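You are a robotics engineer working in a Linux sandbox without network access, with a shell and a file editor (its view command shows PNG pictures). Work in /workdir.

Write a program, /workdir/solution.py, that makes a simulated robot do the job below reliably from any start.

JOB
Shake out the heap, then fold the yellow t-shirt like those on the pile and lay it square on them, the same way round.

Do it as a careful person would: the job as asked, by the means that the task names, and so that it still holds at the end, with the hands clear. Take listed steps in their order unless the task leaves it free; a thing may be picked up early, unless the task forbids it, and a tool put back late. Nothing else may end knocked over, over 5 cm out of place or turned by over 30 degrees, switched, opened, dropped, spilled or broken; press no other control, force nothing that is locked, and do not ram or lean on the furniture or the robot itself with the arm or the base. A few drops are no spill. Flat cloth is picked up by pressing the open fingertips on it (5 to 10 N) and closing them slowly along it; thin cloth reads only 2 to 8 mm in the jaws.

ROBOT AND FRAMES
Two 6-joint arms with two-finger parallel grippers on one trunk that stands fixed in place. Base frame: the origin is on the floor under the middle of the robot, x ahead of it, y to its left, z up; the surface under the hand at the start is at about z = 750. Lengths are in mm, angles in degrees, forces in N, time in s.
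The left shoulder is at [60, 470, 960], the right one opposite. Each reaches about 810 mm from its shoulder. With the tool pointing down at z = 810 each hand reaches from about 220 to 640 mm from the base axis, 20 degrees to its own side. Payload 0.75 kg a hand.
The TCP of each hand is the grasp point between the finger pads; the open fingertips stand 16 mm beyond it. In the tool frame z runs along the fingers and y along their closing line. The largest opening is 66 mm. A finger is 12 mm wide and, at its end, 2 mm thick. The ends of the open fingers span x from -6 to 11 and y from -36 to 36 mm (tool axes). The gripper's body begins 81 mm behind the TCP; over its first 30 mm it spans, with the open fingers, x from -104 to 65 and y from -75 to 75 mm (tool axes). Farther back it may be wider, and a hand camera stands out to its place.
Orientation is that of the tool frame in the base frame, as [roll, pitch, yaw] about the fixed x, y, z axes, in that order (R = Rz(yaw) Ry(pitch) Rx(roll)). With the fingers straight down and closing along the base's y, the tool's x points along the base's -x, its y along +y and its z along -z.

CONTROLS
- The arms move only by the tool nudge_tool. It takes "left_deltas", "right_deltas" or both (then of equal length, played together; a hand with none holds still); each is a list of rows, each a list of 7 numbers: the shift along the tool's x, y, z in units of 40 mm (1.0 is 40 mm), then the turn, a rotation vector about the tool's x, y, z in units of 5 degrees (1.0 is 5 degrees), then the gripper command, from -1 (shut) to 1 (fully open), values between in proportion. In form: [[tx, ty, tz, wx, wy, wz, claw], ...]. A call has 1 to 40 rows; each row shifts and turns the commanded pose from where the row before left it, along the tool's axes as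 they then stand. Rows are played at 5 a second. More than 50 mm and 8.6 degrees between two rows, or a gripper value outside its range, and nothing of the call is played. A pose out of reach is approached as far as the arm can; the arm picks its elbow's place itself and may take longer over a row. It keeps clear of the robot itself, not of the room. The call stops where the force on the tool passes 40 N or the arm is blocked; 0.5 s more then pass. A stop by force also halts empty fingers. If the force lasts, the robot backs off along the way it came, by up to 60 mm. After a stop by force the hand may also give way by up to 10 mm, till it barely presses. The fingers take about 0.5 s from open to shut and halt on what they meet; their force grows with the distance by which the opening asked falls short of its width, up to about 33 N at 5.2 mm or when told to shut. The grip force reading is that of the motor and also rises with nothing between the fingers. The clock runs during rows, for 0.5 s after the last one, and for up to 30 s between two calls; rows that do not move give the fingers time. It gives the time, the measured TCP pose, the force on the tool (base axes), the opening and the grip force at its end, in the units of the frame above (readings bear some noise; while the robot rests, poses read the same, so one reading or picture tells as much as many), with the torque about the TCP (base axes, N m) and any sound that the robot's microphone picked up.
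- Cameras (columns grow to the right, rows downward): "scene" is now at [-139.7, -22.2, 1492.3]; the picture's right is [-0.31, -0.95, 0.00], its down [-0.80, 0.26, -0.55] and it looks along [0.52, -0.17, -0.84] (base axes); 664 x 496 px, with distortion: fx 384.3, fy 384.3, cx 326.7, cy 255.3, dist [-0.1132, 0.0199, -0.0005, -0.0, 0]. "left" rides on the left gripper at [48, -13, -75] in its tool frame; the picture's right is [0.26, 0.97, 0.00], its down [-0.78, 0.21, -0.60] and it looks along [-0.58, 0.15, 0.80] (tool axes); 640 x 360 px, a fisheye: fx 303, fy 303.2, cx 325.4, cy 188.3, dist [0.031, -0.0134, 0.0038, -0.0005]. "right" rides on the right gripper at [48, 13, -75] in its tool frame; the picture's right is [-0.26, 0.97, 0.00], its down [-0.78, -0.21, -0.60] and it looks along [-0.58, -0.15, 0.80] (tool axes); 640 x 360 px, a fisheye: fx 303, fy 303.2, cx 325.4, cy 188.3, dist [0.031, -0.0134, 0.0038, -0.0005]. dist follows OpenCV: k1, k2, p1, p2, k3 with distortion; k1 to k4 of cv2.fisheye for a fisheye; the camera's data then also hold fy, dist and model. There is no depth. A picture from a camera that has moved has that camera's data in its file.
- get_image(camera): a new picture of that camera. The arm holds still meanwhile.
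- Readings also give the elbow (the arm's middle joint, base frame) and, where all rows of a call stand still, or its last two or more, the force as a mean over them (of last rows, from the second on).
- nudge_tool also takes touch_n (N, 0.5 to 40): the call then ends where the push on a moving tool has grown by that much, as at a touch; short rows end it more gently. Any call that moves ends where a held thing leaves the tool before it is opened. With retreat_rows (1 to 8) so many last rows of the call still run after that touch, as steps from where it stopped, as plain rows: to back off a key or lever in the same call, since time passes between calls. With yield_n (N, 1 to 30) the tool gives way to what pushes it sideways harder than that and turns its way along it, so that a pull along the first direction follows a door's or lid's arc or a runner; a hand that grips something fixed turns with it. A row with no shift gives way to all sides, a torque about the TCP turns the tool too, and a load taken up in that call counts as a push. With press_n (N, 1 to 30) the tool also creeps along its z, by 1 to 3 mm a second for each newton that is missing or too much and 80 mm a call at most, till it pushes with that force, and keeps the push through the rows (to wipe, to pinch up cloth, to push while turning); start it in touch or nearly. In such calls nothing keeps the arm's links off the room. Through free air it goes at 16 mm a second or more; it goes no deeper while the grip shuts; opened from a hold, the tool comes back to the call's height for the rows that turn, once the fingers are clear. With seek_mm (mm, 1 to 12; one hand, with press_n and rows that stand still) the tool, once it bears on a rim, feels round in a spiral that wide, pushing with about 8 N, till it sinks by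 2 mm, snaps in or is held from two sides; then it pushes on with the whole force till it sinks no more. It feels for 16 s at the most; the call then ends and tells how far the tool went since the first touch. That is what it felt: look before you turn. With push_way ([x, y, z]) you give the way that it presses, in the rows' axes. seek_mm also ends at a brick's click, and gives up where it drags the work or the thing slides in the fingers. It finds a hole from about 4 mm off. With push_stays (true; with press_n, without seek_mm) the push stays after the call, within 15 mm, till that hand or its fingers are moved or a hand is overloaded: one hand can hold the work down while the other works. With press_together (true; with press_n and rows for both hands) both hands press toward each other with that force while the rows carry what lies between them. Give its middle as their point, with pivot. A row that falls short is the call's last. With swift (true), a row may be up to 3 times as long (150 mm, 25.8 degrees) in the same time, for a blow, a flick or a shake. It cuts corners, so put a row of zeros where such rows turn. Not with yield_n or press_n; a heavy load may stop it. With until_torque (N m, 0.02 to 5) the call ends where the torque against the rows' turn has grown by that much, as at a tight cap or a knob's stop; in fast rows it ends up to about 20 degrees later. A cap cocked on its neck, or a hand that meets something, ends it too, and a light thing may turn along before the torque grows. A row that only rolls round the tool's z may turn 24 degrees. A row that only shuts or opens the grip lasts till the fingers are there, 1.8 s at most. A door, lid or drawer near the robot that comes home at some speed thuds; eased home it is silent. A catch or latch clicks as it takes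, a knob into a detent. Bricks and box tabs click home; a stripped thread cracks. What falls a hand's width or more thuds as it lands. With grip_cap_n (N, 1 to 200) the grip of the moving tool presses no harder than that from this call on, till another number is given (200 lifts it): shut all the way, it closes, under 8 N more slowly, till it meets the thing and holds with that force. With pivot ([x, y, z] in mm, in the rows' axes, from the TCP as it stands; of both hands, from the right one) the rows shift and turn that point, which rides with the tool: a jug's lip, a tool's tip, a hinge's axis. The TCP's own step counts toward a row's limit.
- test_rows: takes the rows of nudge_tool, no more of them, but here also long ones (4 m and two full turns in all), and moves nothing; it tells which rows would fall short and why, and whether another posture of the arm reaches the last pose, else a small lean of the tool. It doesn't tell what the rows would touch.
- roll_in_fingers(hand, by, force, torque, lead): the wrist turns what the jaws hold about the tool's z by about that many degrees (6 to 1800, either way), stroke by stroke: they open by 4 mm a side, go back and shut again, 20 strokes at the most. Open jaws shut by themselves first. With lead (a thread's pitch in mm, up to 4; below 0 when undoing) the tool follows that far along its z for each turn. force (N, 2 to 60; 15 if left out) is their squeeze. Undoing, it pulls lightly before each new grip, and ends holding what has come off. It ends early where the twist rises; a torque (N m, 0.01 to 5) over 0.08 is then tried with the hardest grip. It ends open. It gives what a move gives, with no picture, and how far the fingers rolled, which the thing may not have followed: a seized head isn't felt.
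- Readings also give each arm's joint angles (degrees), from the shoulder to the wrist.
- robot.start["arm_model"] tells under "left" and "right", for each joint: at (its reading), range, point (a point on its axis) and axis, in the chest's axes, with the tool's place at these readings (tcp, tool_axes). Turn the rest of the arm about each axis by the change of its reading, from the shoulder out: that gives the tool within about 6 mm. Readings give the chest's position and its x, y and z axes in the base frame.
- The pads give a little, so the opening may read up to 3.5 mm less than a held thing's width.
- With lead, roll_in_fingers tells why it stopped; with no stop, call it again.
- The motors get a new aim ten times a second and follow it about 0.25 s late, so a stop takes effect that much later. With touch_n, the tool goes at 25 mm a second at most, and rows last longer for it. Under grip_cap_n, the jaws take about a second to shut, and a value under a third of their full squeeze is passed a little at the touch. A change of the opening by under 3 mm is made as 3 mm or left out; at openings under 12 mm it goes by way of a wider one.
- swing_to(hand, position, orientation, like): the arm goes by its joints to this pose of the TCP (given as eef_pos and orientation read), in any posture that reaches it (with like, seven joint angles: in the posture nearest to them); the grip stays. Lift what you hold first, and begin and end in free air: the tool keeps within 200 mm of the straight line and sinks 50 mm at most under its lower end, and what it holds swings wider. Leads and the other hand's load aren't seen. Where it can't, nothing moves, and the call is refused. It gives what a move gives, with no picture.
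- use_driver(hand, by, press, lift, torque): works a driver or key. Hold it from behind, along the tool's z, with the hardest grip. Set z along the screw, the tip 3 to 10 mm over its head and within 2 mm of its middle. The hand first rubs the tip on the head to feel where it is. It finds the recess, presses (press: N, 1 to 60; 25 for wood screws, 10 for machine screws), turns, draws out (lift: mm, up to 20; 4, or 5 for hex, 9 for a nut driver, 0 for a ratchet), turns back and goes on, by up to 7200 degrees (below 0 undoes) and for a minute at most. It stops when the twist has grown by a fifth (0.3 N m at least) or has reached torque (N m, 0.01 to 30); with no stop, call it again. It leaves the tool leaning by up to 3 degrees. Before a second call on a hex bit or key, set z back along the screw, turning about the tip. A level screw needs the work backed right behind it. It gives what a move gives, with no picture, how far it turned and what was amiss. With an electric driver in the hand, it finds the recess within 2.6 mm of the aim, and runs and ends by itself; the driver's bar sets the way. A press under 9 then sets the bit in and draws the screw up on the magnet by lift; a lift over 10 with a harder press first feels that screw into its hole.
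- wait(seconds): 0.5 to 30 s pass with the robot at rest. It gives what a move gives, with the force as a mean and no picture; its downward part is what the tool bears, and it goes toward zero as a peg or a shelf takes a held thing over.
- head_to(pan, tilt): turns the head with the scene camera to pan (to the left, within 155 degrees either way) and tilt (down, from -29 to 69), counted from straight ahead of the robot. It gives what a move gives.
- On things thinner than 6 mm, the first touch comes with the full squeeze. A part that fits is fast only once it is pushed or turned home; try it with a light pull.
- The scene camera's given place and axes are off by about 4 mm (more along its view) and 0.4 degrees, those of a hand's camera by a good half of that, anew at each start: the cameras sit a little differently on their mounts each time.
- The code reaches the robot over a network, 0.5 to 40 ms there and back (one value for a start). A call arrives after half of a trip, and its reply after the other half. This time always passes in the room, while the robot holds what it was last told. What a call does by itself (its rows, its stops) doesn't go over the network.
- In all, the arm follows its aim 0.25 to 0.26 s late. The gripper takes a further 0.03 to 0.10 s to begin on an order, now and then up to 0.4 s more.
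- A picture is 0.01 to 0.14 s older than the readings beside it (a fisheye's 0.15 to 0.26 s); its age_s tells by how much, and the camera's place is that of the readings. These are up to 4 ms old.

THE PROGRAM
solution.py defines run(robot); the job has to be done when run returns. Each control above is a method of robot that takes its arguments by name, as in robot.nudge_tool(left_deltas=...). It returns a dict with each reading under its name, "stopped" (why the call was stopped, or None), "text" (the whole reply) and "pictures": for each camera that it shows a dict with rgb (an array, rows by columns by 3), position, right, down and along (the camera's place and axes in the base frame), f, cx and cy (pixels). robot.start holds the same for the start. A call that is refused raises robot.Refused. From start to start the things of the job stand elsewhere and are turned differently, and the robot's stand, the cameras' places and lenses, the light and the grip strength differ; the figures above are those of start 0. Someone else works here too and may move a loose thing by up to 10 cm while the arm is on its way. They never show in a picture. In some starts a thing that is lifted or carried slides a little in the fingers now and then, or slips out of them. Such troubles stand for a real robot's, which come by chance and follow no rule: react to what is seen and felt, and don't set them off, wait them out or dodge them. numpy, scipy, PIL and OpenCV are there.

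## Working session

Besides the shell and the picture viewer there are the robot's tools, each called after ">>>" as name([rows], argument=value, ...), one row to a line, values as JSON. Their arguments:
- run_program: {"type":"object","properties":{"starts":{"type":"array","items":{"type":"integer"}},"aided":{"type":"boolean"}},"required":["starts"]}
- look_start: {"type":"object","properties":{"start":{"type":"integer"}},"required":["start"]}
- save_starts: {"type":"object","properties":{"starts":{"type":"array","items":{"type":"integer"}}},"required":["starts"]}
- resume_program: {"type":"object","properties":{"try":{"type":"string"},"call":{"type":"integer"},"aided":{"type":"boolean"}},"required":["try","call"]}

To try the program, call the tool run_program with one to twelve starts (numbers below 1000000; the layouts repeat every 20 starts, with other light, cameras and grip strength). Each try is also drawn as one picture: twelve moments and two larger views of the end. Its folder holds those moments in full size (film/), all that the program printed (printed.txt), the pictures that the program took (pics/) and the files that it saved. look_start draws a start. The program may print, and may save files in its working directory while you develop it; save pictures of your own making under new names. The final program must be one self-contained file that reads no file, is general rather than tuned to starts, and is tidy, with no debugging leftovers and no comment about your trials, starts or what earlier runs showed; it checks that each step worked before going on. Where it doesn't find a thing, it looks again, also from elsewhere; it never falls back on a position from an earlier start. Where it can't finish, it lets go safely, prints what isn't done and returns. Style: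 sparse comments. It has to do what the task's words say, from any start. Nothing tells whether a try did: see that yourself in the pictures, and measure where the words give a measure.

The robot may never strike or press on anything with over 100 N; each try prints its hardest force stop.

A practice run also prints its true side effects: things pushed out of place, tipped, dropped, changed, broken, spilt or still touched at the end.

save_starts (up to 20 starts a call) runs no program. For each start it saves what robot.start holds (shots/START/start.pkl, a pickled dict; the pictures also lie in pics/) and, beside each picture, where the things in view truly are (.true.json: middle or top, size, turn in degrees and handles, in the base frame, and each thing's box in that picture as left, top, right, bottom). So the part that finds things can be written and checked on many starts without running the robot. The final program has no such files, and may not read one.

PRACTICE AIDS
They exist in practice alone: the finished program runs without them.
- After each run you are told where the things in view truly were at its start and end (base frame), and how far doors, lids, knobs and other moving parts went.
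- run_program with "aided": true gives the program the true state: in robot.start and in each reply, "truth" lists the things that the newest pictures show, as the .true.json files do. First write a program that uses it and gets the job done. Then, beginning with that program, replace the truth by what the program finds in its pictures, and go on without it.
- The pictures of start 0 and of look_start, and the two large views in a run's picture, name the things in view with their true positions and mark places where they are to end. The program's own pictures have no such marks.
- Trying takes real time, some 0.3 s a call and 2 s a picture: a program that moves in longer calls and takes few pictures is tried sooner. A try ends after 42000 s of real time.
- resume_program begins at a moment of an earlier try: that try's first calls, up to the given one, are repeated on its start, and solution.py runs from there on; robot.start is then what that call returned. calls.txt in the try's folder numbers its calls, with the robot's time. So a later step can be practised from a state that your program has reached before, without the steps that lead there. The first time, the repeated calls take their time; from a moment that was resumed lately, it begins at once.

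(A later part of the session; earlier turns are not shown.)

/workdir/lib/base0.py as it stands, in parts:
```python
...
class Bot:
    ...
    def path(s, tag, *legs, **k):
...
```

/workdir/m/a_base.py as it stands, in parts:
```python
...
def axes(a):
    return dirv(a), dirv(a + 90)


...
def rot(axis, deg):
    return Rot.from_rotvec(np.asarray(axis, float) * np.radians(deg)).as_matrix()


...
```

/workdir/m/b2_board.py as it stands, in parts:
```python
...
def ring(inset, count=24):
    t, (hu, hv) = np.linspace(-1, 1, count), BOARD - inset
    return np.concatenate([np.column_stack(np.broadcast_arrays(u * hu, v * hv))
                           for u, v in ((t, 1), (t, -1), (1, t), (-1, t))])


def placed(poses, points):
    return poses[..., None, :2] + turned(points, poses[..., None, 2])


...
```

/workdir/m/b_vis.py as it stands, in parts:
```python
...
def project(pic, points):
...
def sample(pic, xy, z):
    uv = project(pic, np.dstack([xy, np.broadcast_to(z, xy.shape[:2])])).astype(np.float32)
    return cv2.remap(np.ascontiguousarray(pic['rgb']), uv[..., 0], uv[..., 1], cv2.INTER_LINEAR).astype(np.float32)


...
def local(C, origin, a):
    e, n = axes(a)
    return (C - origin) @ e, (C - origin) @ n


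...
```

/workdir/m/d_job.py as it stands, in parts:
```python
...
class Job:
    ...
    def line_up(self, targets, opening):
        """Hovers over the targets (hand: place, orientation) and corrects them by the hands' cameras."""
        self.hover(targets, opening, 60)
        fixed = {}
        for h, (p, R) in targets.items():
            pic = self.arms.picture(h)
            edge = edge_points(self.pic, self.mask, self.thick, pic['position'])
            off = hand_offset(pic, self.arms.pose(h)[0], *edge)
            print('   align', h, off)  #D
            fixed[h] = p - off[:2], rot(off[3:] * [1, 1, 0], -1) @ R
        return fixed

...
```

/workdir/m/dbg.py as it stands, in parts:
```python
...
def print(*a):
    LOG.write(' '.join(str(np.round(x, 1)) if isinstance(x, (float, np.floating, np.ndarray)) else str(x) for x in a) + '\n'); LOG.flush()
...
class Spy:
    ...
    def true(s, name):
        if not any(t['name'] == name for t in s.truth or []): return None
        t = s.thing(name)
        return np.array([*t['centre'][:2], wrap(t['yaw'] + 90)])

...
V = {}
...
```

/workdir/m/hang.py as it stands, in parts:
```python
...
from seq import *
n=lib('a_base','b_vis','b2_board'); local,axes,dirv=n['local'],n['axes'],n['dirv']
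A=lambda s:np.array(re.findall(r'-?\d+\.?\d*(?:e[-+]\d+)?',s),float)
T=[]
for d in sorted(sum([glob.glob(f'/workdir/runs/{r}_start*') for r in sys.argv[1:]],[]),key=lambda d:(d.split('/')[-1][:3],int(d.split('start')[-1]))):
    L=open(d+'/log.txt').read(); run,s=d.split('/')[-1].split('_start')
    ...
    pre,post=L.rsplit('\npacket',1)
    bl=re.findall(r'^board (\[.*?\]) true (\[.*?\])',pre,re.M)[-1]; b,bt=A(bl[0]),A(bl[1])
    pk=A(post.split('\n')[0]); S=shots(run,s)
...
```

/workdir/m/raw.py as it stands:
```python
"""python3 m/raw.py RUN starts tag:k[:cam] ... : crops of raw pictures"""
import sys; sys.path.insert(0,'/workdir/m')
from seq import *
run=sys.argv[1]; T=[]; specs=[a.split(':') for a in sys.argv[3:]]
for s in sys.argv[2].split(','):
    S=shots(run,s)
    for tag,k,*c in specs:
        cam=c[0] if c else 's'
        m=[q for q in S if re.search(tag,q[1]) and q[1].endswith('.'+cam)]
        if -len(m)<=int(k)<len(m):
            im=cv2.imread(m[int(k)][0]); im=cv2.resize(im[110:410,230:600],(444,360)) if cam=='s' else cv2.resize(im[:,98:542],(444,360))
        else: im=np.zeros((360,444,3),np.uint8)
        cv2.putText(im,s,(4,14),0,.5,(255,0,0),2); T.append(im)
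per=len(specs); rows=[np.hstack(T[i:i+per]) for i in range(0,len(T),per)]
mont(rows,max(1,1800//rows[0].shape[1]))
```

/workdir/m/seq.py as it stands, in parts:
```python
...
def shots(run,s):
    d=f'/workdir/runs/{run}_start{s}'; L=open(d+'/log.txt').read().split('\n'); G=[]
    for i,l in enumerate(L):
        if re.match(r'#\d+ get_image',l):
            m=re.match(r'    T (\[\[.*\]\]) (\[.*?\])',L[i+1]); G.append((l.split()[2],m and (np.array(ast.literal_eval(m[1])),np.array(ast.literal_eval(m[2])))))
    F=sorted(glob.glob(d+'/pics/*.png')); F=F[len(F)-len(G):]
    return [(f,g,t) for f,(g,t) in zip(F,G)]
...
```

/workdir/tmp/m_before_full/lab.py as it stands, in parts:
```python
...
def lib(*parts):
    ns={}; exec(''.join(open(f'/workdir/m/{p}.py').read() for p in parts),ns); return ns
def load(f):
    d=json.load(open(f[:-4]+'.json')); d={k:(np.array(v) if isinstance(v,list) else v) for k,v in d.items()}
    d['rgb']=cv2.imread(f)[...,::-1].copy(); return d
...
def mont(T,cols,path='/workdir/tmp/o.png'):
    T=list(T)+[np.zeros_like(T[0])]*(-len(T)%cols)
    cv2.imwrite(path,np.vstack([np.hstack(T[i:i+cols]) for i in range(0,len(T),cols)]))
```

```bash
cd /workdir && for s in 2 11 17; do grep "    T " runs/034_start$s/log.txt | tail -1; grep END runs/034_start$s/log.txt; done; python3 - <<'E'
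import json,glob
f=sorted(glob.glob('/workdir/shots/0/*.true.json')+glob.glob('/workdir/shots/0/pics/*.true.json'))
print(f[:3]); print(json.dumps(json.load(open(f[-1])))[:2500])
E
cat m/lab.py
```

```text
    T [[492, -353, 813], [378, -428, 808], [373, -384, 823], [454, -322, 825]] [487.0, -439.0, 805.0] 0.3 868.0 | c [396.0, -343.0, 821.0] [[454, -479, 793], [546, -370, 804], [381, -218, 818], [284, -341, 860]]
END folded t-shirt [418.0, -344.0, 793.0] -120.0
END folded t-shirt [417.0, -340.0, 772.0] -121.0
END shirt board [418.0, -343.0, 756.0] -120.0
    T [[453, -321, 806], [474, -429, 808], [451, -412, 819], [443, -315, 823]] [518.0, -361.0, 805.0] 0.3 850.0 | c [395.0, -376.0, 820.0] [[328, -470, 829], [516, -450, 805], [511, -293, 812], [296, -318, 845]]
END folded t-shirt [422.0, -386.0, 793.0] -82.0
END folded t-shirt [426.0, -379.0, 772.0] -84.0
END shirt board [422.0, -385.0, 756.0] -83.0
    T [[410, -306, 808], [416, -408, 810], [428, -360, 805], [424, -251, 816]] [508.0, -318.0, 809.0] 0.3 849.0 | c [386.0, -325.0, 823.0] [[316, -407, 839], [505, -410, 815], [494, -255, 825], [283, -247, 835]]
END folded t-shirt [407.0, -332.0, 793.0] -90.0
END folded t-shirt [409.0, -331.0, 772.0] -92.0
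END shirt board [407.0, -330.0, 756.0] -91.0
['/workdir/shots/0/pics/000_left.true.json', '/workdir/shots/0/pics/000_right.true.json', '/workdir/shots/0/pics/000_scene.true.json']
{"time_s": 0.0, "things": [{"name": "t-shirt", "centre": [338.0, -33.0, 780.0], "corners": [[392.0, -149.0, 752.0], [447.0, -14.0, 754.0], [304.0, 72.0, 759.0], [238.0, -26.0, 811.0]], "top_z": 850.0, "own_corners": [[312.0, -38.0, 762.0], [333.0, -50.0, 751.0], [383.0, -129.0, 751.0], [327.0, 71.0, 766.0]], "lies_open": 0.22, "neck": [391.0, -21.0, 752.0], "box": [220, 227, 309, 309]}, {"name": "folded t-shirt", "centre": [400.0, -419.0, 793.0], "size": [189.0, 229.0, 21.0], "yaw": -99.0, "tilt": 0, "foot_top_z": [783.0, 804.0], "box": [369, 162, 460, 234]}, {"name": "folded t-shirt", "centre": [401.0, -425.0, 772.0], "size": [189.0, 229.0, 21.0], "yaw": -100.0, "tilt": 0, "foot_top_z": [760.0, 784.0], "box": [368, 178, 456, 240]}, {"name": "shirt board", "centre": [400.0, -417.0, 756.0], "size": [240.0, 260.0, 12.0], "yaw": -99.0, "tilt": 0, "foot_top_z": [750.0, 762.0], "box": [353, 162, 473, 255]}]}
import sys,json,glob,cv2,pickle,numpy as np
def lib(*parts):
    ns={}; exec(''.join(open(f'/workdir/m/{p}.py').read() for p in parts),ns); return ns
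def load(f):
    d=json.load(open(f[:-4]+'.json')); d={k:(np.array(v) if isinstance(v,list) else v) for k,v in d.items()}
    d['rgb']=cv2.imread(f)[...,::-1].copy(); return d
def truth(s,name):
    T=json.load(open(glob.glob(f'/workdir/shots/{s}/pics/*scene*.true.json')[0]))
    T=T if isinstance(T,list) else T['things']
    t=[t for t in T if t['name']==name]
    return max(t,key=lambda t:t['centre'][2]) if t else None
def mont(T,cols,path='/workdir/tmp/o.png'):
    T=list(T)+[np.zeros_like(T[0])]*(-len(T)%cols)
    cv2.imwrite(path,np.vstack([np.hstack(T[i:i+cols]) for i in range(0,len(T),cols)]))
```

```bash
cd /workdir && python3 m/raw.py 034 2,11,17,6,8,16 turn_onto_pile:-2 turn_onto_pile:-1 push_back:0 inspect:0 && cp tmp/o.png tmp/o2.png
```

```text
(no output)
```

View /workdir/tmp/o2.png

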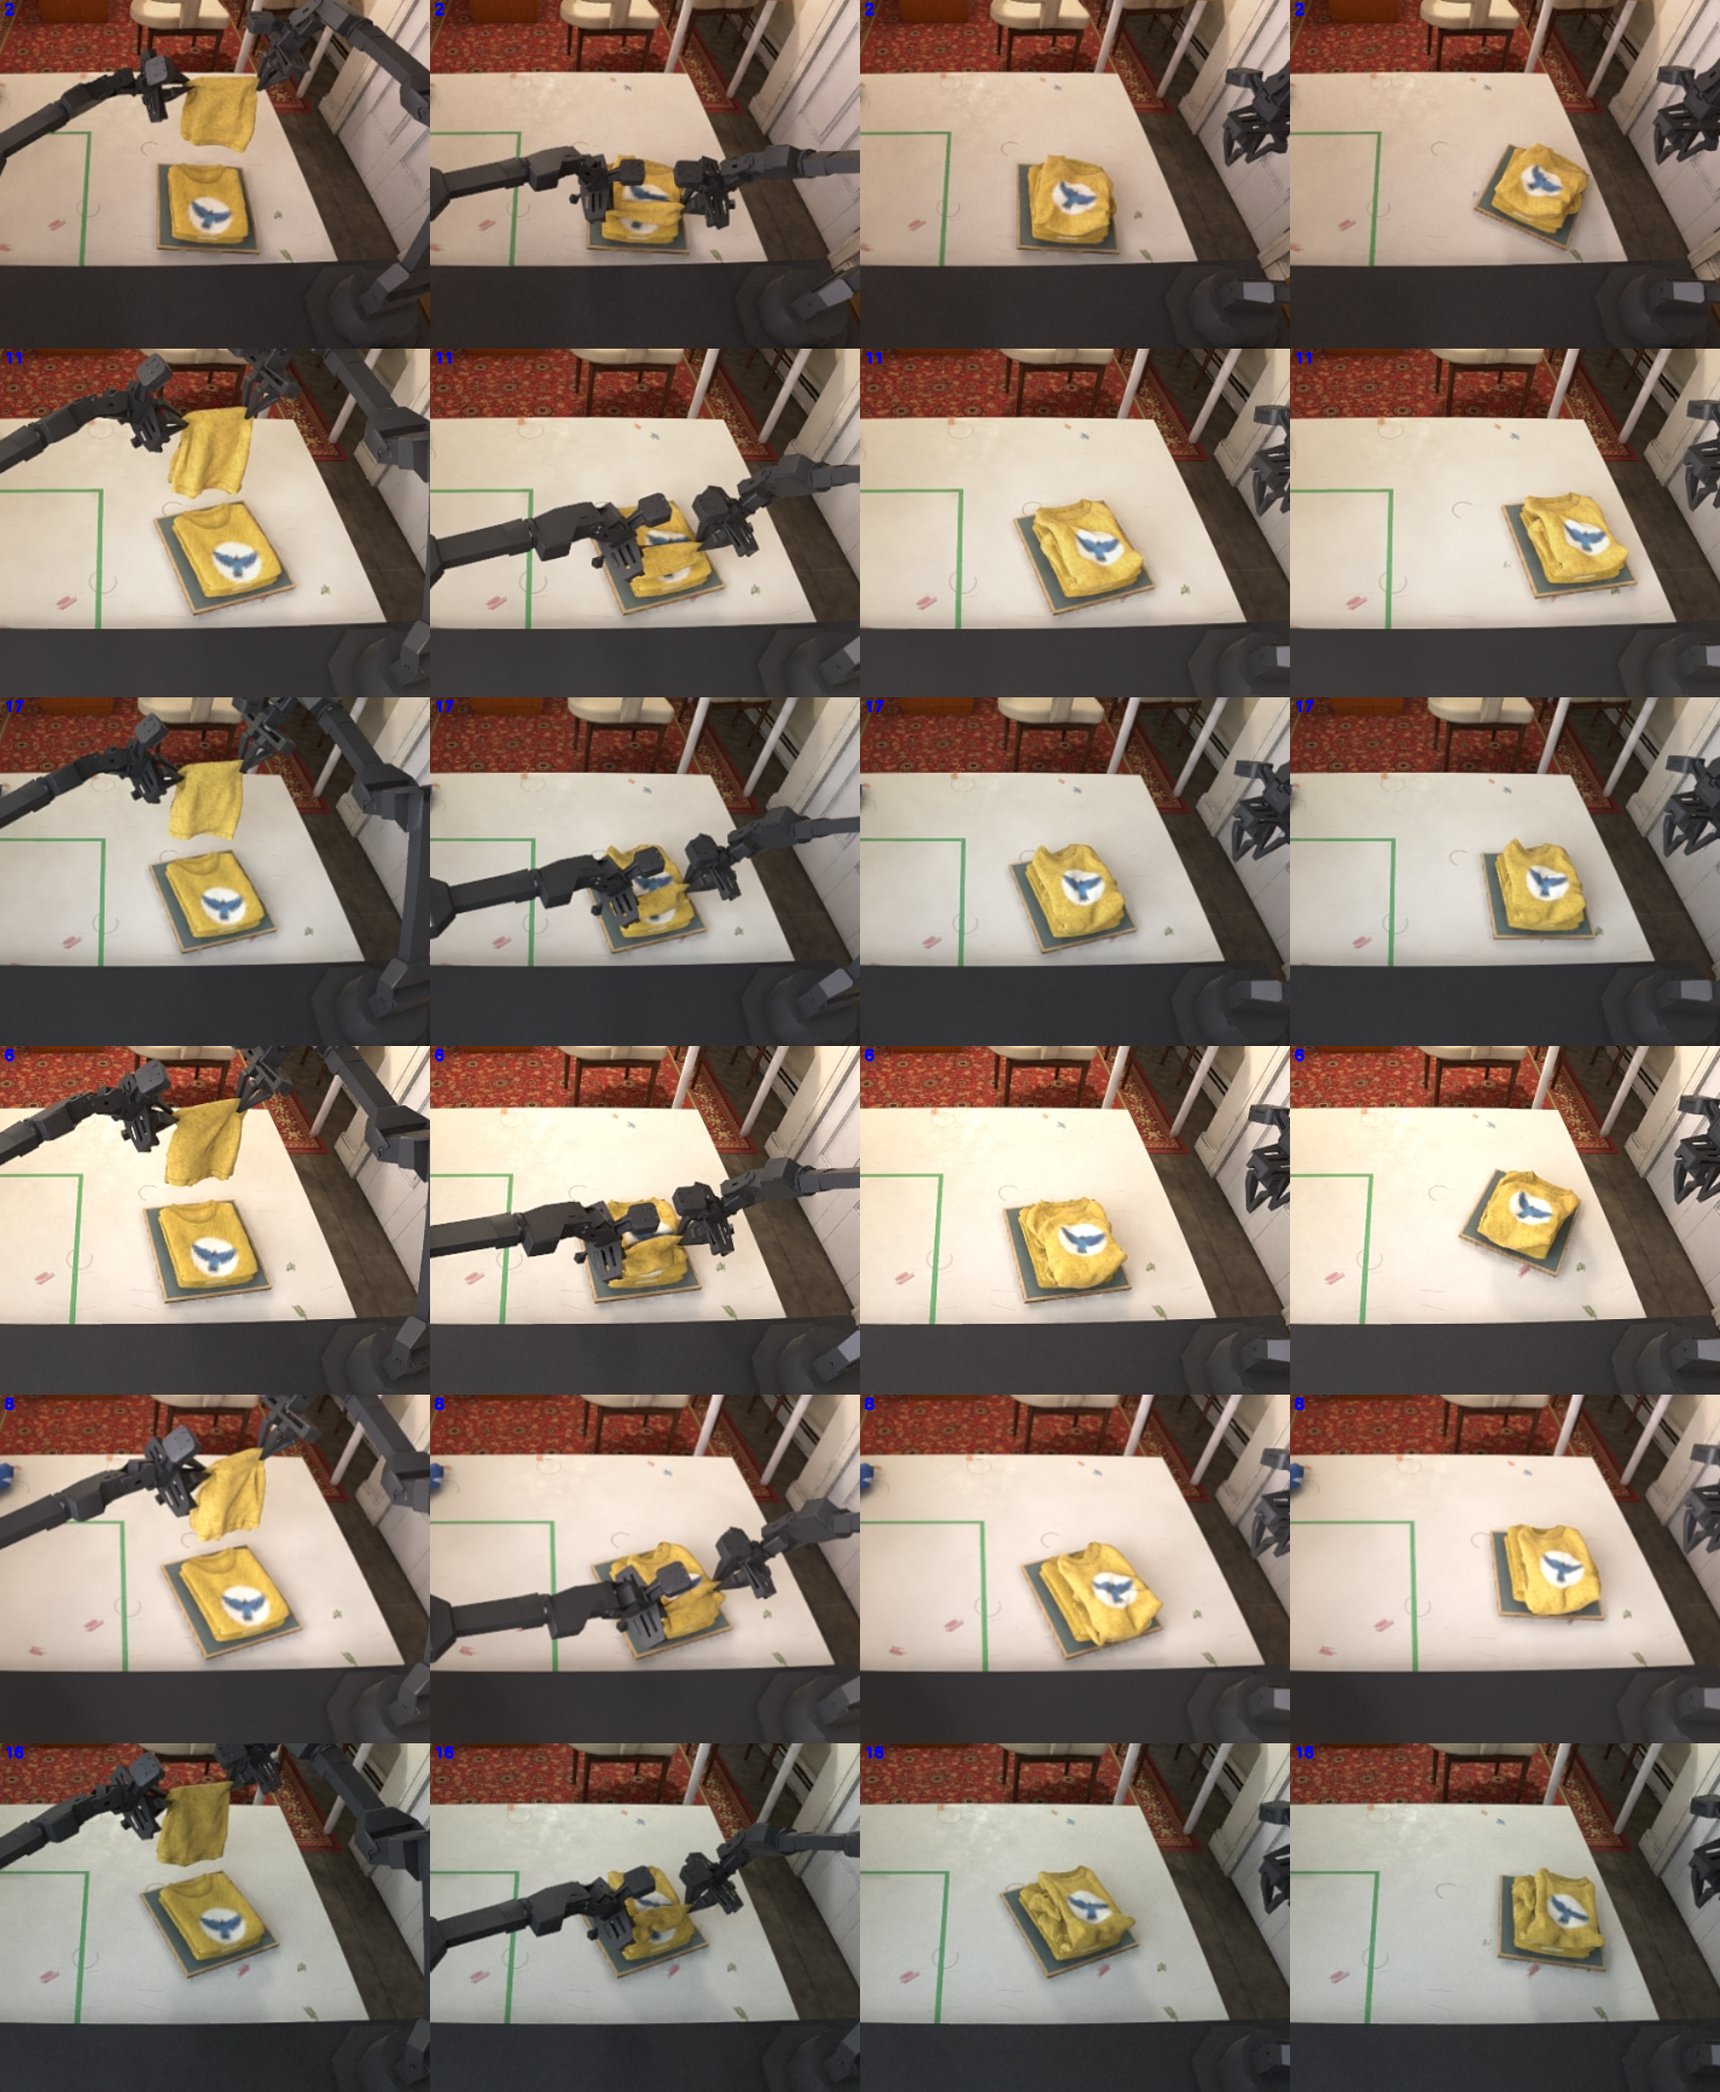

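```bash
cd /workdir && cat > m/res.py <<'E'
"""python3 m/res.py RUN : the end state from above, in the pile's frame, with its outline and the 25 mm limit"""
import sys,re,ast; sys.path.insert(0,'/workdir/m')
from lab import *
from scipy.optimize import minimize
n=lib('a_base','b_vis','b2_board'); globals().update({k:n[k] for k in 'sample project placed ring axes local rot v3 dirv'.split()})
A=lambda s:np.array(re.findall(r'-?\d+\.?\d*(?:e[-+]\d+)?',s),float)
def register(pic,b):
    im=cv2.GaussianBlur(pic['rgb'].astype(np.float32),(0,0),.8); r,g,bl=im[...,0]+1,im[...,1],im[...,2]
    white=np.percentile(im[...,2],80)
    tab=np.median(im[im[...,2]>=white],0); im=im/tab; r,g,bl=im[...,0]+1e-3,im[...,1],im[...,2]
    slate=((r>.17)&(r<.6)&(bl>.93*r)&(g>1.0*r)&(bl<1.12*g)).astype(np.float32); bare=(bl>.62).astype(np.float32); rim=((r>.5)&(bl<.8*r)&(bl>.55*r)).astype(np.float32)
    P=[np.column_stack([placed(b,ring(k,30)),np.full(120,762)]) for k in (11,3,-7)]
    def cam(x):
        R=rot(x[:3],1); return dict(pic,position=pic['position']+x[3:]*4,**{k:R@pic[k] for k in('right','down','along')})
    best=None
    for sig,starts in ((6,[np.array([i,j,0,0,0,0.]) for i in(-4,0,4) for j in(-4,0,4)]),(2,None),(1,None)):
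        S,B,M=[cv2.GaussianBlur(m,(0,0),sig) for m in(slate,bare,rim)]
        def f(x):
            U=[project(cam(x),p)[:,::-1].T for p in P]; L=lambda m,k:n['ndi'].map_coordinates(m,U[k],order=1).mean()
            return -(L(S,0)-L(B,0)+.5*L(M,1)-L(S,2)+.5*L(B,2))+.0008*(x**2).sum()
        best=min((minimize(f,x,method='Powell',options=dict(xtol=.05,ftol=1e-3)) for x in starts or [best.x]),key=lambda r:r.fun)
    return cam(best.x)
T=[]
for d in sorted(sum([glob.glob(f'/workdir/runs/{r}'+('' if 'start' in r else '_start*')) for r in sys.argv[1:]],[]),key=lambda d:(d.split('/')[-1][:3],int(d.split('start')[-1]))):
    L=open(d+'/log.txt').read()
    if 'END shirt board' not in L: continue
    E=[A(x) for x in re.findall(r'^END .*?(\[.*)',L,re.M)]; b=np.r_[E[-1][:2],E[-1][3]+90]; top=max(E,key=lambda e:e[2]); p=np.r_[top[:2],top[3]+90]
    pic=register(load(sorted(glob.glob(d+'/pics/*right.png'))[-1]),b)
    K=1.3; U,V=np.meshgrid(np.arange(165,-165,-1/K),np.arange(150,-150,-1/K),indexing='ij'); e,nn=axes(p[2])
    im=sample(pic,p[:2]+U[...,None]*e+V[...,None]*nn,822+(-U/115*8).clip(-8,8))[...,::-1].clip(0,255).astype(np.uint8).copy()
    px=lambda u,v:(int((150-v)*K),int((165-u)*K))
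    for m,c in((0,(255,0,0)),(25,(0,0,255)),(-25,(0,0,255))): cv2.rectangle(im,px(114.5+m,94.5+m),px(-114.5-m,-94.5-m),c,1)
    t=re.findall(r'^    T (.*)',L,re.M)[-1]; a=A(t); own,neck,cor=a[:12].reshape(4,3),a[12:15],a[20:32].reshape(4,3)
    for q,c in [(neck,(255,0,0))]+[(q,(0,0,255)) for q in own]+[(q,(0,160,0)) for q in cor]: cv2.circle(im,px(*local(q[:2],p[:2],p[2])),3,c,-1)
    print(d.split('/')[-1],'neck',np.round(local(neck[:2],p[:2],p[2])),'centre',np.round(local(a[17:19],p[:2],p[2])),'top',a[16],'pile on board',np.round(local(p[:2],b[:2],b[2])),p[2]-b[2])
    v=re.findall(r'^variant.*',L,re.M); cv2.putText(im,d.split('/')[-1]+' '+re.sub(r"[{}' ]",'',v[0].split('{')[1] if v and '{' in v[0] else ''),(5,15),0,.45,(255,0,0),1)
    T.append(im)
mont(T,4)
E
python3 m/res.py 034
```

```text
034_start2 neck [107. -48.] centre [-20. -10.] top 868.0 pile on board [ 0. -1.] 0.0
034_start4 neck [106. -38.] centre [-31.   1.] top 855.0 pile on board [ 1. -1.] 1.0
034_start6 neck [ 92. -18.] centre [-45.  -5.] top 853.0 pile on board [ 7. -4.] -5.0
034_start8 neck [ 48. -11.] centre [-56.  -8.] top 843.0 pile on board [18. -5.] -1.0
034_start11 neck [99. 11.] centre [-25.  14.] top 850.0 pile on board [-0. -1.] 1.0
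034_start12 neck [ 82. -29.] centre [-39.  -4.] top 856.0 pile on board [ 0. -1.] 0.0
034_start13 neck [117. -10.] centre [-9. -5.] top 852.0 pile on board [ 1. -1.] 0.0
034_start14 neck [ 42. -79.] centre [-76.  -2.] top 838.0 pile on board [30.  6.] 9.0
034_start16 neck [101. -26.] centre [-27.  -0.] top 859.0 pile on board [ 0. -1.] 1.0
034_start17 neck [101.  14.] centre [-21.   7.] top 849.0 pile on board [ 0. -2.] 1.0
034_start18 neck [110.  -4.] centre [-19.   5.] top 845.0 pile on board [ 0. -2.] 1.0
```

View /workdir/tmp/o.png

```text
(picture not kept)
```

```bash
cd /workdir && for s in 2 11 17 8 6 16; do echo == $s; sed -n '/^packet/,/push_back/p' runs/034_start$s/log.txt | grep -E "^#.*turn_onto|    l |    r |align|packet" | sed 's/nudge_tool//; s/ dt .*clock//; s/stop None//' | tr -d '\n' | sed 's/#/\n#/g; s/    / /g' | cut -c1-230 | tail -n 9; echo; done
```

```text
== 2
#152  pinch<take<turn_onto_pile 198.0  l [505, 62, 760] lag [6, -8, 16] F [-4, 4, 10] w 8.8 q [33, 46, -74] r [505, -71, 753] lag [1, 0, 1] F [0, 0, 10] w 7.1 q [22, 61, -65]
#153  turn_onto_pile<do 201.1  l [379, 68, 1040] lag [0, 1, -14] F [-1, 0, -5] w 8.0 q [22, 70, -50] r [383, -77, 1033] lag [0, -2, -22] F [0, -1, -5] w 6.7 q [16, 81, -48]
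#154  turn_onto_pile<do 204.1  l [509, -180, 1039] lag [-3, -5, 0] F [-1, 1, 2] w 7.8 q [62, 24, -100] r [502, -316, 1025] lag [-1, 2, -14] F [11, 4, 2] w 6.7 q [21, 87, -77]
#155  turn_onto_pile<do 204.8  l [509, -180, 1028] lag [-3, -5, 2] F [-3, 2, 2] w 7.8 q [59, 24, -97] r [502, -316, 1025] lag [-1, 2, -16] F [6, 2, 0] w 6.7 q [21, 87, -77]
#156 get_image turn_onto_pile<do.s None 
#157  turn_onto_pile<do 207.8  l [322, -162, 822] lag [8, -1, -4] F [9, -17, 1] w 8.0 q [10, 48, -36] r [303, -303, 841] lag [-1, 0, 1] F [2, 1, 3] w 6.7 q [34, 29, -93]
#158 get_image turn_onto_pile<do.s None 
#159  turn_onto_pile<do 210.5  l [242, -154, 918] lag [3, 2, -22] F [0, 1, -5] w 64.0 q [12, 62, -27] r [225, -301, 933] lag [-4, -2, -7] F [0, -1, -4] w 63.6 q [22, 58, -67]
#160  park<turn_onto_pile<do 212.2  l [290, 494, 1028] lag [0, -6, -2] F [-5, 0, -4] w 46.0 q [1, 88, -17] r [288, -497, 1023] lag [-2, 3, -7] F [-4, 2, -3] w 45.6 q [0, 87, -18]

== 11
#111  turn_onto_pile<do 131.9  l [504, -155, 1034] lag [-3, -3, -1] F [-3, 3, 0] w 6.3 q [22, 32, -41] r [539, -266, 1026] lag [-4, 10, -8] F [16, 7, 5] w 6.7 q [23, 101, -87]
#112  turn_onto_pile<do 132.7  l [501, -157, 1026] lag [-6, -5, 4] F [0, -3, 2] w 6.3 q [33, 31, -48] r [539, -267, 1021] lag [-3, 10, -8] F [15, 7, 4] w 6.7 q [23, 100, -87]
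#113 get_image turn_onto_pile<do.s None 
#114  turn_onto_pile<do 135.4  l [325, -199, 832] lag [5, 1, 5] F [2, -5, 2] w 6.3 q [-3, 46, -7] r [352, -321, 832] lag [-3, 4, -2] F [6, 3, -1] w 6.7 q [36, 41, -122]
#115 get_image turn_onto_pile<do.s None 
#116  turn_onto_pile<do 138.3  l [250, -216, 922] lag [3, 3, -18] F [6, -19, 0] w 64.4 q [3, 53, -2] r [278, -342, 936] lag [-4, 2, -4] F [1, 2, -6] w 64.0 q [25, 68, -104]
#117 swing_to park<turn_onto_pile<do 140.6  l [291, 500, 1027] lag [44, 719, 87] F [6, 0, 3] w 64.4 q [0, 88, -18]
#118 swing_to park<turn_onto_pile<do 142.4  r [288, -498, 1022] lag [6, -154, 82] F [0, 0, -3] w 64.0 q [0, 88, -18]
#119  park<turn_onto_pile<do 143.4  l [290, 500, 1026] lag [0, 0, -4] F [6, 1, 2] w 45.5 q [0, 88, -18] r [287, -498, 1022] lag [-3, 2, -8] F [2, 0, -4] w 45.9 q [0, 88, -18]

== 17
#112  turn_onto_pile<do 140.3  l [505, -153, 1045] lag [-3, -1, 4] F [1, -1, 1] w 8.2 q [36, 32, -52] r [539, -269, 1044] lag [-5, 8, 3] F [5, 5, 4] w 6.7 q [23, 102, -85]
#113  turn_onto_pile<do 141.1  l [504, -154, 1024] lag [-4, -2, 0] F [-4, 4, 1] w 8.2 q [36, 33, -51] r [540, -270, 1020] lag [-4, 8, -5] F [16, 6, 4] w 6.7 q [23, 99, -87]
#114 get_image turn_onto_pile<do.s None 
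#115  turn_onto_pile<do 143.8  l [319, -196, 826] lag [7, 1, 4] F [3, -4, 4] w 8.2 q [-2, 49, -8] r [349, -318, 828] lag [1, 5, 5] F [1, 1, 2] w 6.7 q [39, 39, -122]
#116 get_image turn_onto_pile<do.s None 
#117  turn_onto_pile<do 146.6  l [243, -211, 914] lag [4, 3, -26] F [4, -12, -2] w 63.8 q [2, 56, -3] r [270, -338, 936] lag [-5, 1, -4] F [-1, 1, -5] w 64.3 q [25, 67, -101]
#118 swing_to park<turn_onto_pile<do 148.9  l [292, 499, 1027] lag [53, 714, 87] F [6, -1, 2] w 63.8 q [0, 88, -18]
#119 swing_to park<turn_onto_pile<do 150.7  r [287, -498, 1021] lag [12, -159, 81] F [0, 1, -5] w 64.3 q [0, 88, -18]
#120  park<turn_onto_pile<do 151.6  l [290, 500, 1027] lag [0, 0, -3] F [6, 0, 3] w 45.9 q [0, 88, -18] r [287, -499, 1023] lag [-3, 1, -7] F [-1, 2, -4] w 46.2 q [0, 88, -17]

== 8
#125  pinch<take<turn_onto_pile 162.0  l [487, 38, 762] lag [4, -5, 14] F [-5, 4, 10] w 8.0 q [38, 48, -77] r [487, -75, 754] lag [7, 10, 18] F [-4, -3, 14] w 8.4 q [23, 54, -64]
#126  turn_onto_pile<do 165.1  l [359, 46, 1045] lag [-1, 0, -12] F [-2, -1, -6] w 7.6 q [22, 71, -48] r [358, -81, 1044] lag [-1, 1, -13] F [0, 0, -3] w 6.8 q [15, 77, -44]
#127  turn_onto_pile<do 168.1  l [500, -182, 1037] lag [-3, -2, -5] F [-12, 10, 2] w 7.2 q [44, 21, -56] r [541, -293, 1035] lag [0, 10, -6] F [14, 5, 5] w 6.8 q [23, 104, -91]
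#128  turn_onto_pile<do 169.1  l [504, -180, 1025] lag [0, 0, -8] F [-7, 8, -1] w 7.2 q [24, 21, -43] r [541, -293, 1026] lag [0, 10, -9] F [17, 5, 6] w 6.8 q [23, 102, -91]
#129 get_image turn_onto_pile<do.s None 
#130  turn_onto_pile<do 171.8  l [316, -232, 831] lag [6, 5, 0] F [-4, 15, 3] w 7.2 q [-8, 36, 1] r [351, -354, 835] lag [3, 7, 3] F [4, 2, 2] w 6.8 q [35, 44, -128]
#131 get_image turn_onto_pile<do.s None 
#132  turn_onto_pile<do 174.7  l [241, -255, 916] lag [3, 4, -24] F [3, -11, -2] w 64.2 q [5, 39, 1] r [272, -378, 934] lag [-3, 3, -6] F [-1, 1, -5] w 64.2 q [23, 71, -113]
#133  park<turn_onto_pile<do 176.8  l [287, 501, 1025] lag [-3, 1, -5] F [-5, -3, -5] w 46.4 q [1, 87, -19] r [287, -496, 1025] lag [-3, 4, -5] F [-6, 2, -4] w 46.4 q [1, 86, -19]

== 6
#121  turn_onto_pile<do 157.8  l [513, -137, 1040] lag [-6, -2, -2] F [-10, 8, -2] w 5.2 q [42, 36, -61] r [542, -257, 1034] lag [-3, 4, -7] F [18, 7, 6] w 6.8 q [23, 99, -79]
#122  turn_onto_pile<do 158.6  l [518, -135, 1029] lag [-1, 0, -1] F [6, -5, 2] w 5.5 q [31, 35, -57] r [542, -257, 1029] lag [-2, 4, -7] F [19, 7, 5] w 6.8 q [23, 98, -80]
#123 get_image turn_onto_pile<do.s None 
#124  turn_onto_pile<do 161.3  l [327, -160, 830] lag [7, 2, 2] F [4, -7, 2] w 5.5 q [0, 46, -18] r [346, -286, 836] lag [2, 1, 2] F [7, 2, -1] w 6.8 q [37, 35, -108]
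#125 get_image turn_onto_pile<do.s None 
#126  turn_onto_pile<do 164.1  l [250, -166, 916] lag [4, 5, -24] F [0, 2, -5] w 64.2 q [5, 61, -12] r [266, -298, 936] lag [-4, -1, -4] F [-1, 0, -6] w 64.5 q [25, 61, -87]
#127 swing_to park<turn_onto_pile<do 166.4  l [292, 499, 1027] lag [46, 670, 87] F [5, -1, 3] w 64.2 q [0, 88, -17]
#128 swing_to park<turn_onto_pile<do 168.0  r [287, -498, 1021] lag [16, -201, 81] F [0, 1, -4] w 64.5 q [0, 87, -18]
#129  park<turn_onto_pile<do 168.9  l [290, 499, 1027] lag [0, -1, -3] F [4, -1, 3] w 46.3 q [0, 88, -18] r [287, -499, 1022] lag [-3, 1, -8] F [-1, 0, -6] w 46.3 q [0, 88, -18]

== 16
#114  pinch<take<turn_onto_pile 137.7  l [486, 70, 756] lag [6, -8, 17] F [-2, 3, 12] w 8.8 q [35, 50, -79] r [484, -63, 758] lag [0, 4, 6] F [0, 0, 13] w 7.3 q [27, 53, -65]
#115  turn_onto_pile<do 140.4  l [364, 81, 1038] lag [0, -1, -11] F [0, -1, -5] w 8.6 q [24, 70, -54] r [365, -64, 1026] lag [-1, 0, -23] F [0, 1, -4] w 7.0 q [14, 77, -42]
#116  turn_onto_pile<do 143.7  l [578, -120, 1033] lag [-2, -5, -1] F [-6, 3, 2] w 8.1 q [39, 24, -55] r [636, -245, 1027] lag [-2, 4, -7] F [3, 2, 3] w 6.8 q [20, 82, -100]
#117  turn_onto_pile<do 144.6  l [580, -117, 1018] lag [0, -2, -4] F [-7, 6, -2] w 8.1 q [21, 24, -44] r [636, -248, 1015] lag [-2, 1, -13] F [5, 2, 4] w 6.8 q [15, 82, -98]
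#118 get_image turn_onto_pile<do.s None 
#119  turn_onto_pile<do 147.3  l [403, -183, 829] lag [4, 1, 2] F [-4, 7, 3] w 8.1 q [1, 41, -8] r [453, -314, 824] lag [-4, 2, -9] F [8, 4, -1] w 6.8 q [30, 52, -120]
#120 get_image turn_onto_pile<do.s None 
#121  turn_onto_pile<do 150.3  l [326, -211, 917] lag [-3, -1, -23] F [6, -16, -2] w 64.0 q [8, 48, -4] r [380, -343, 927] lag [-6, 0, -13] F [-1, 0, -6] w 64.5 q [22, 73, -110]
#122  park<turn_onto_pile<do 152.8  l [288, 495, 1027] lag [-2, -5, -3] F [-5, -2, -4] w 46.0 q [1, 88, -17] r [287, -498, 1021] lag [-3, 2, -9] F [0, 0, -5] w 45.5 q [0, 88, -18]
```

```bash
cd /workdir && cat > m/hang2.py <<'E'
import sys,re,ast; sys.path.insert(0,'/workdir/m')
from seq import *
n=lib('a_base','b_vis','b2_board'); local,axes,dirv=n['local'],n['axes'],n['dirv']
A=lambda s:np.array(re.findall(r'-?\d+\.?\d*(?:e[-+]\d+)?',s),float)
T=[]
for d in sorted(sum([glob.glob(f'/workdir/runs/{r}_start*') for r in sys.argv[1:]],[]),key=lambda d:(d.split('/')[-1][:3],int(d.split('start')[-1]))):
    L=open(d+'/log.txt').read(); run,s=d.split('/')[-1].split('_start')
    if 'inspect' not in L: continue
    pre,post=L.rsplit('\npacket',1)
    bl=re.findall(r'^board (\[.*?\]) true (\[.*?\])',pre,re.M)[-1]; b,bt=A(bl[0]),A(bl[1])
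    pk=A(post.split('\n')[0]); S=shots(run,s)
    k=[i for i,q in enumerate(S) if q[1].startswith('turn_onto_pile') and q[1].endswith('.s')]
    before=[q for q in S[:k[0]] if q[1].endswith('.s')][-1]; hang=S[k[0]]
    blk=post.split('get_image turn_onto_pile')[0].split('\n'); l,r=[A(x)[:3] for x in blk if x.startswith('    l ') or x.startswith('    r ')][-2:]
    mid=(l+r)/2; b=A(re.findall(r'^board (\[.*?\])',pre,re.M)[-1]); e,nn=axes(b[2]); pic=load(hang[0])
    V,Z=np.meshgrid(np.arange(150,-150,-1/1.2),np.arange(mid[2]+50,mid[2]-250,-1/1.2)); u0=local(mid[:2],b[:2],b[2])[0]
    im=n['sample'](pic,b[:2]+u0*e+V[...,None]*nn,Z)[...,::-1].astype(np.uint8).copy()
    def mark(p,c):
        w=p-pic['position']; t=(u0-(pic['position'][:2]-b[:2])@e)/(w[:2]@e); q=pic['position']+t*w
        cv2.circle(im,(int((150-(q[:2]-b[:2])@nn)*1.2),int((mid[2]+50-q[2])*1.2)),3,c,-1)
    mark(hang[2][1]+np.r_[b[:2]-bt[:2],0],(255,0,0)); mark(l,(0,0,255)); mark(r,(0,0,255))
    cv2.line(im,(180,0),(180,360),(255,0,0),1); cv2.putText(im,f'{s} laid {np.round(local(S[k[-1]][2][1][:2],bt[:2],bt[2]))}',(4,14),0,.5,(255,0,0),2)
    U,V=np.meshgrid(np.arange(150,-150,-1/1.2),np.arange(130,-130,-1/1.2),indexing='ij'); e,nn=axes(pk[2])
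    im2=n['sample'](load(before[0]),pk[:2]+U[...,None]*e+V[...,None]*nn,762)[...,::-1].astype(np.uint8).copy(); cv2.line(im2,(156,0),(156,360),(255,0,0),1)
    T.append(np.hstack([im2,im]))
mont(T,3)
E
python3 m/hang2.py 034
```

```text
(no output)
```

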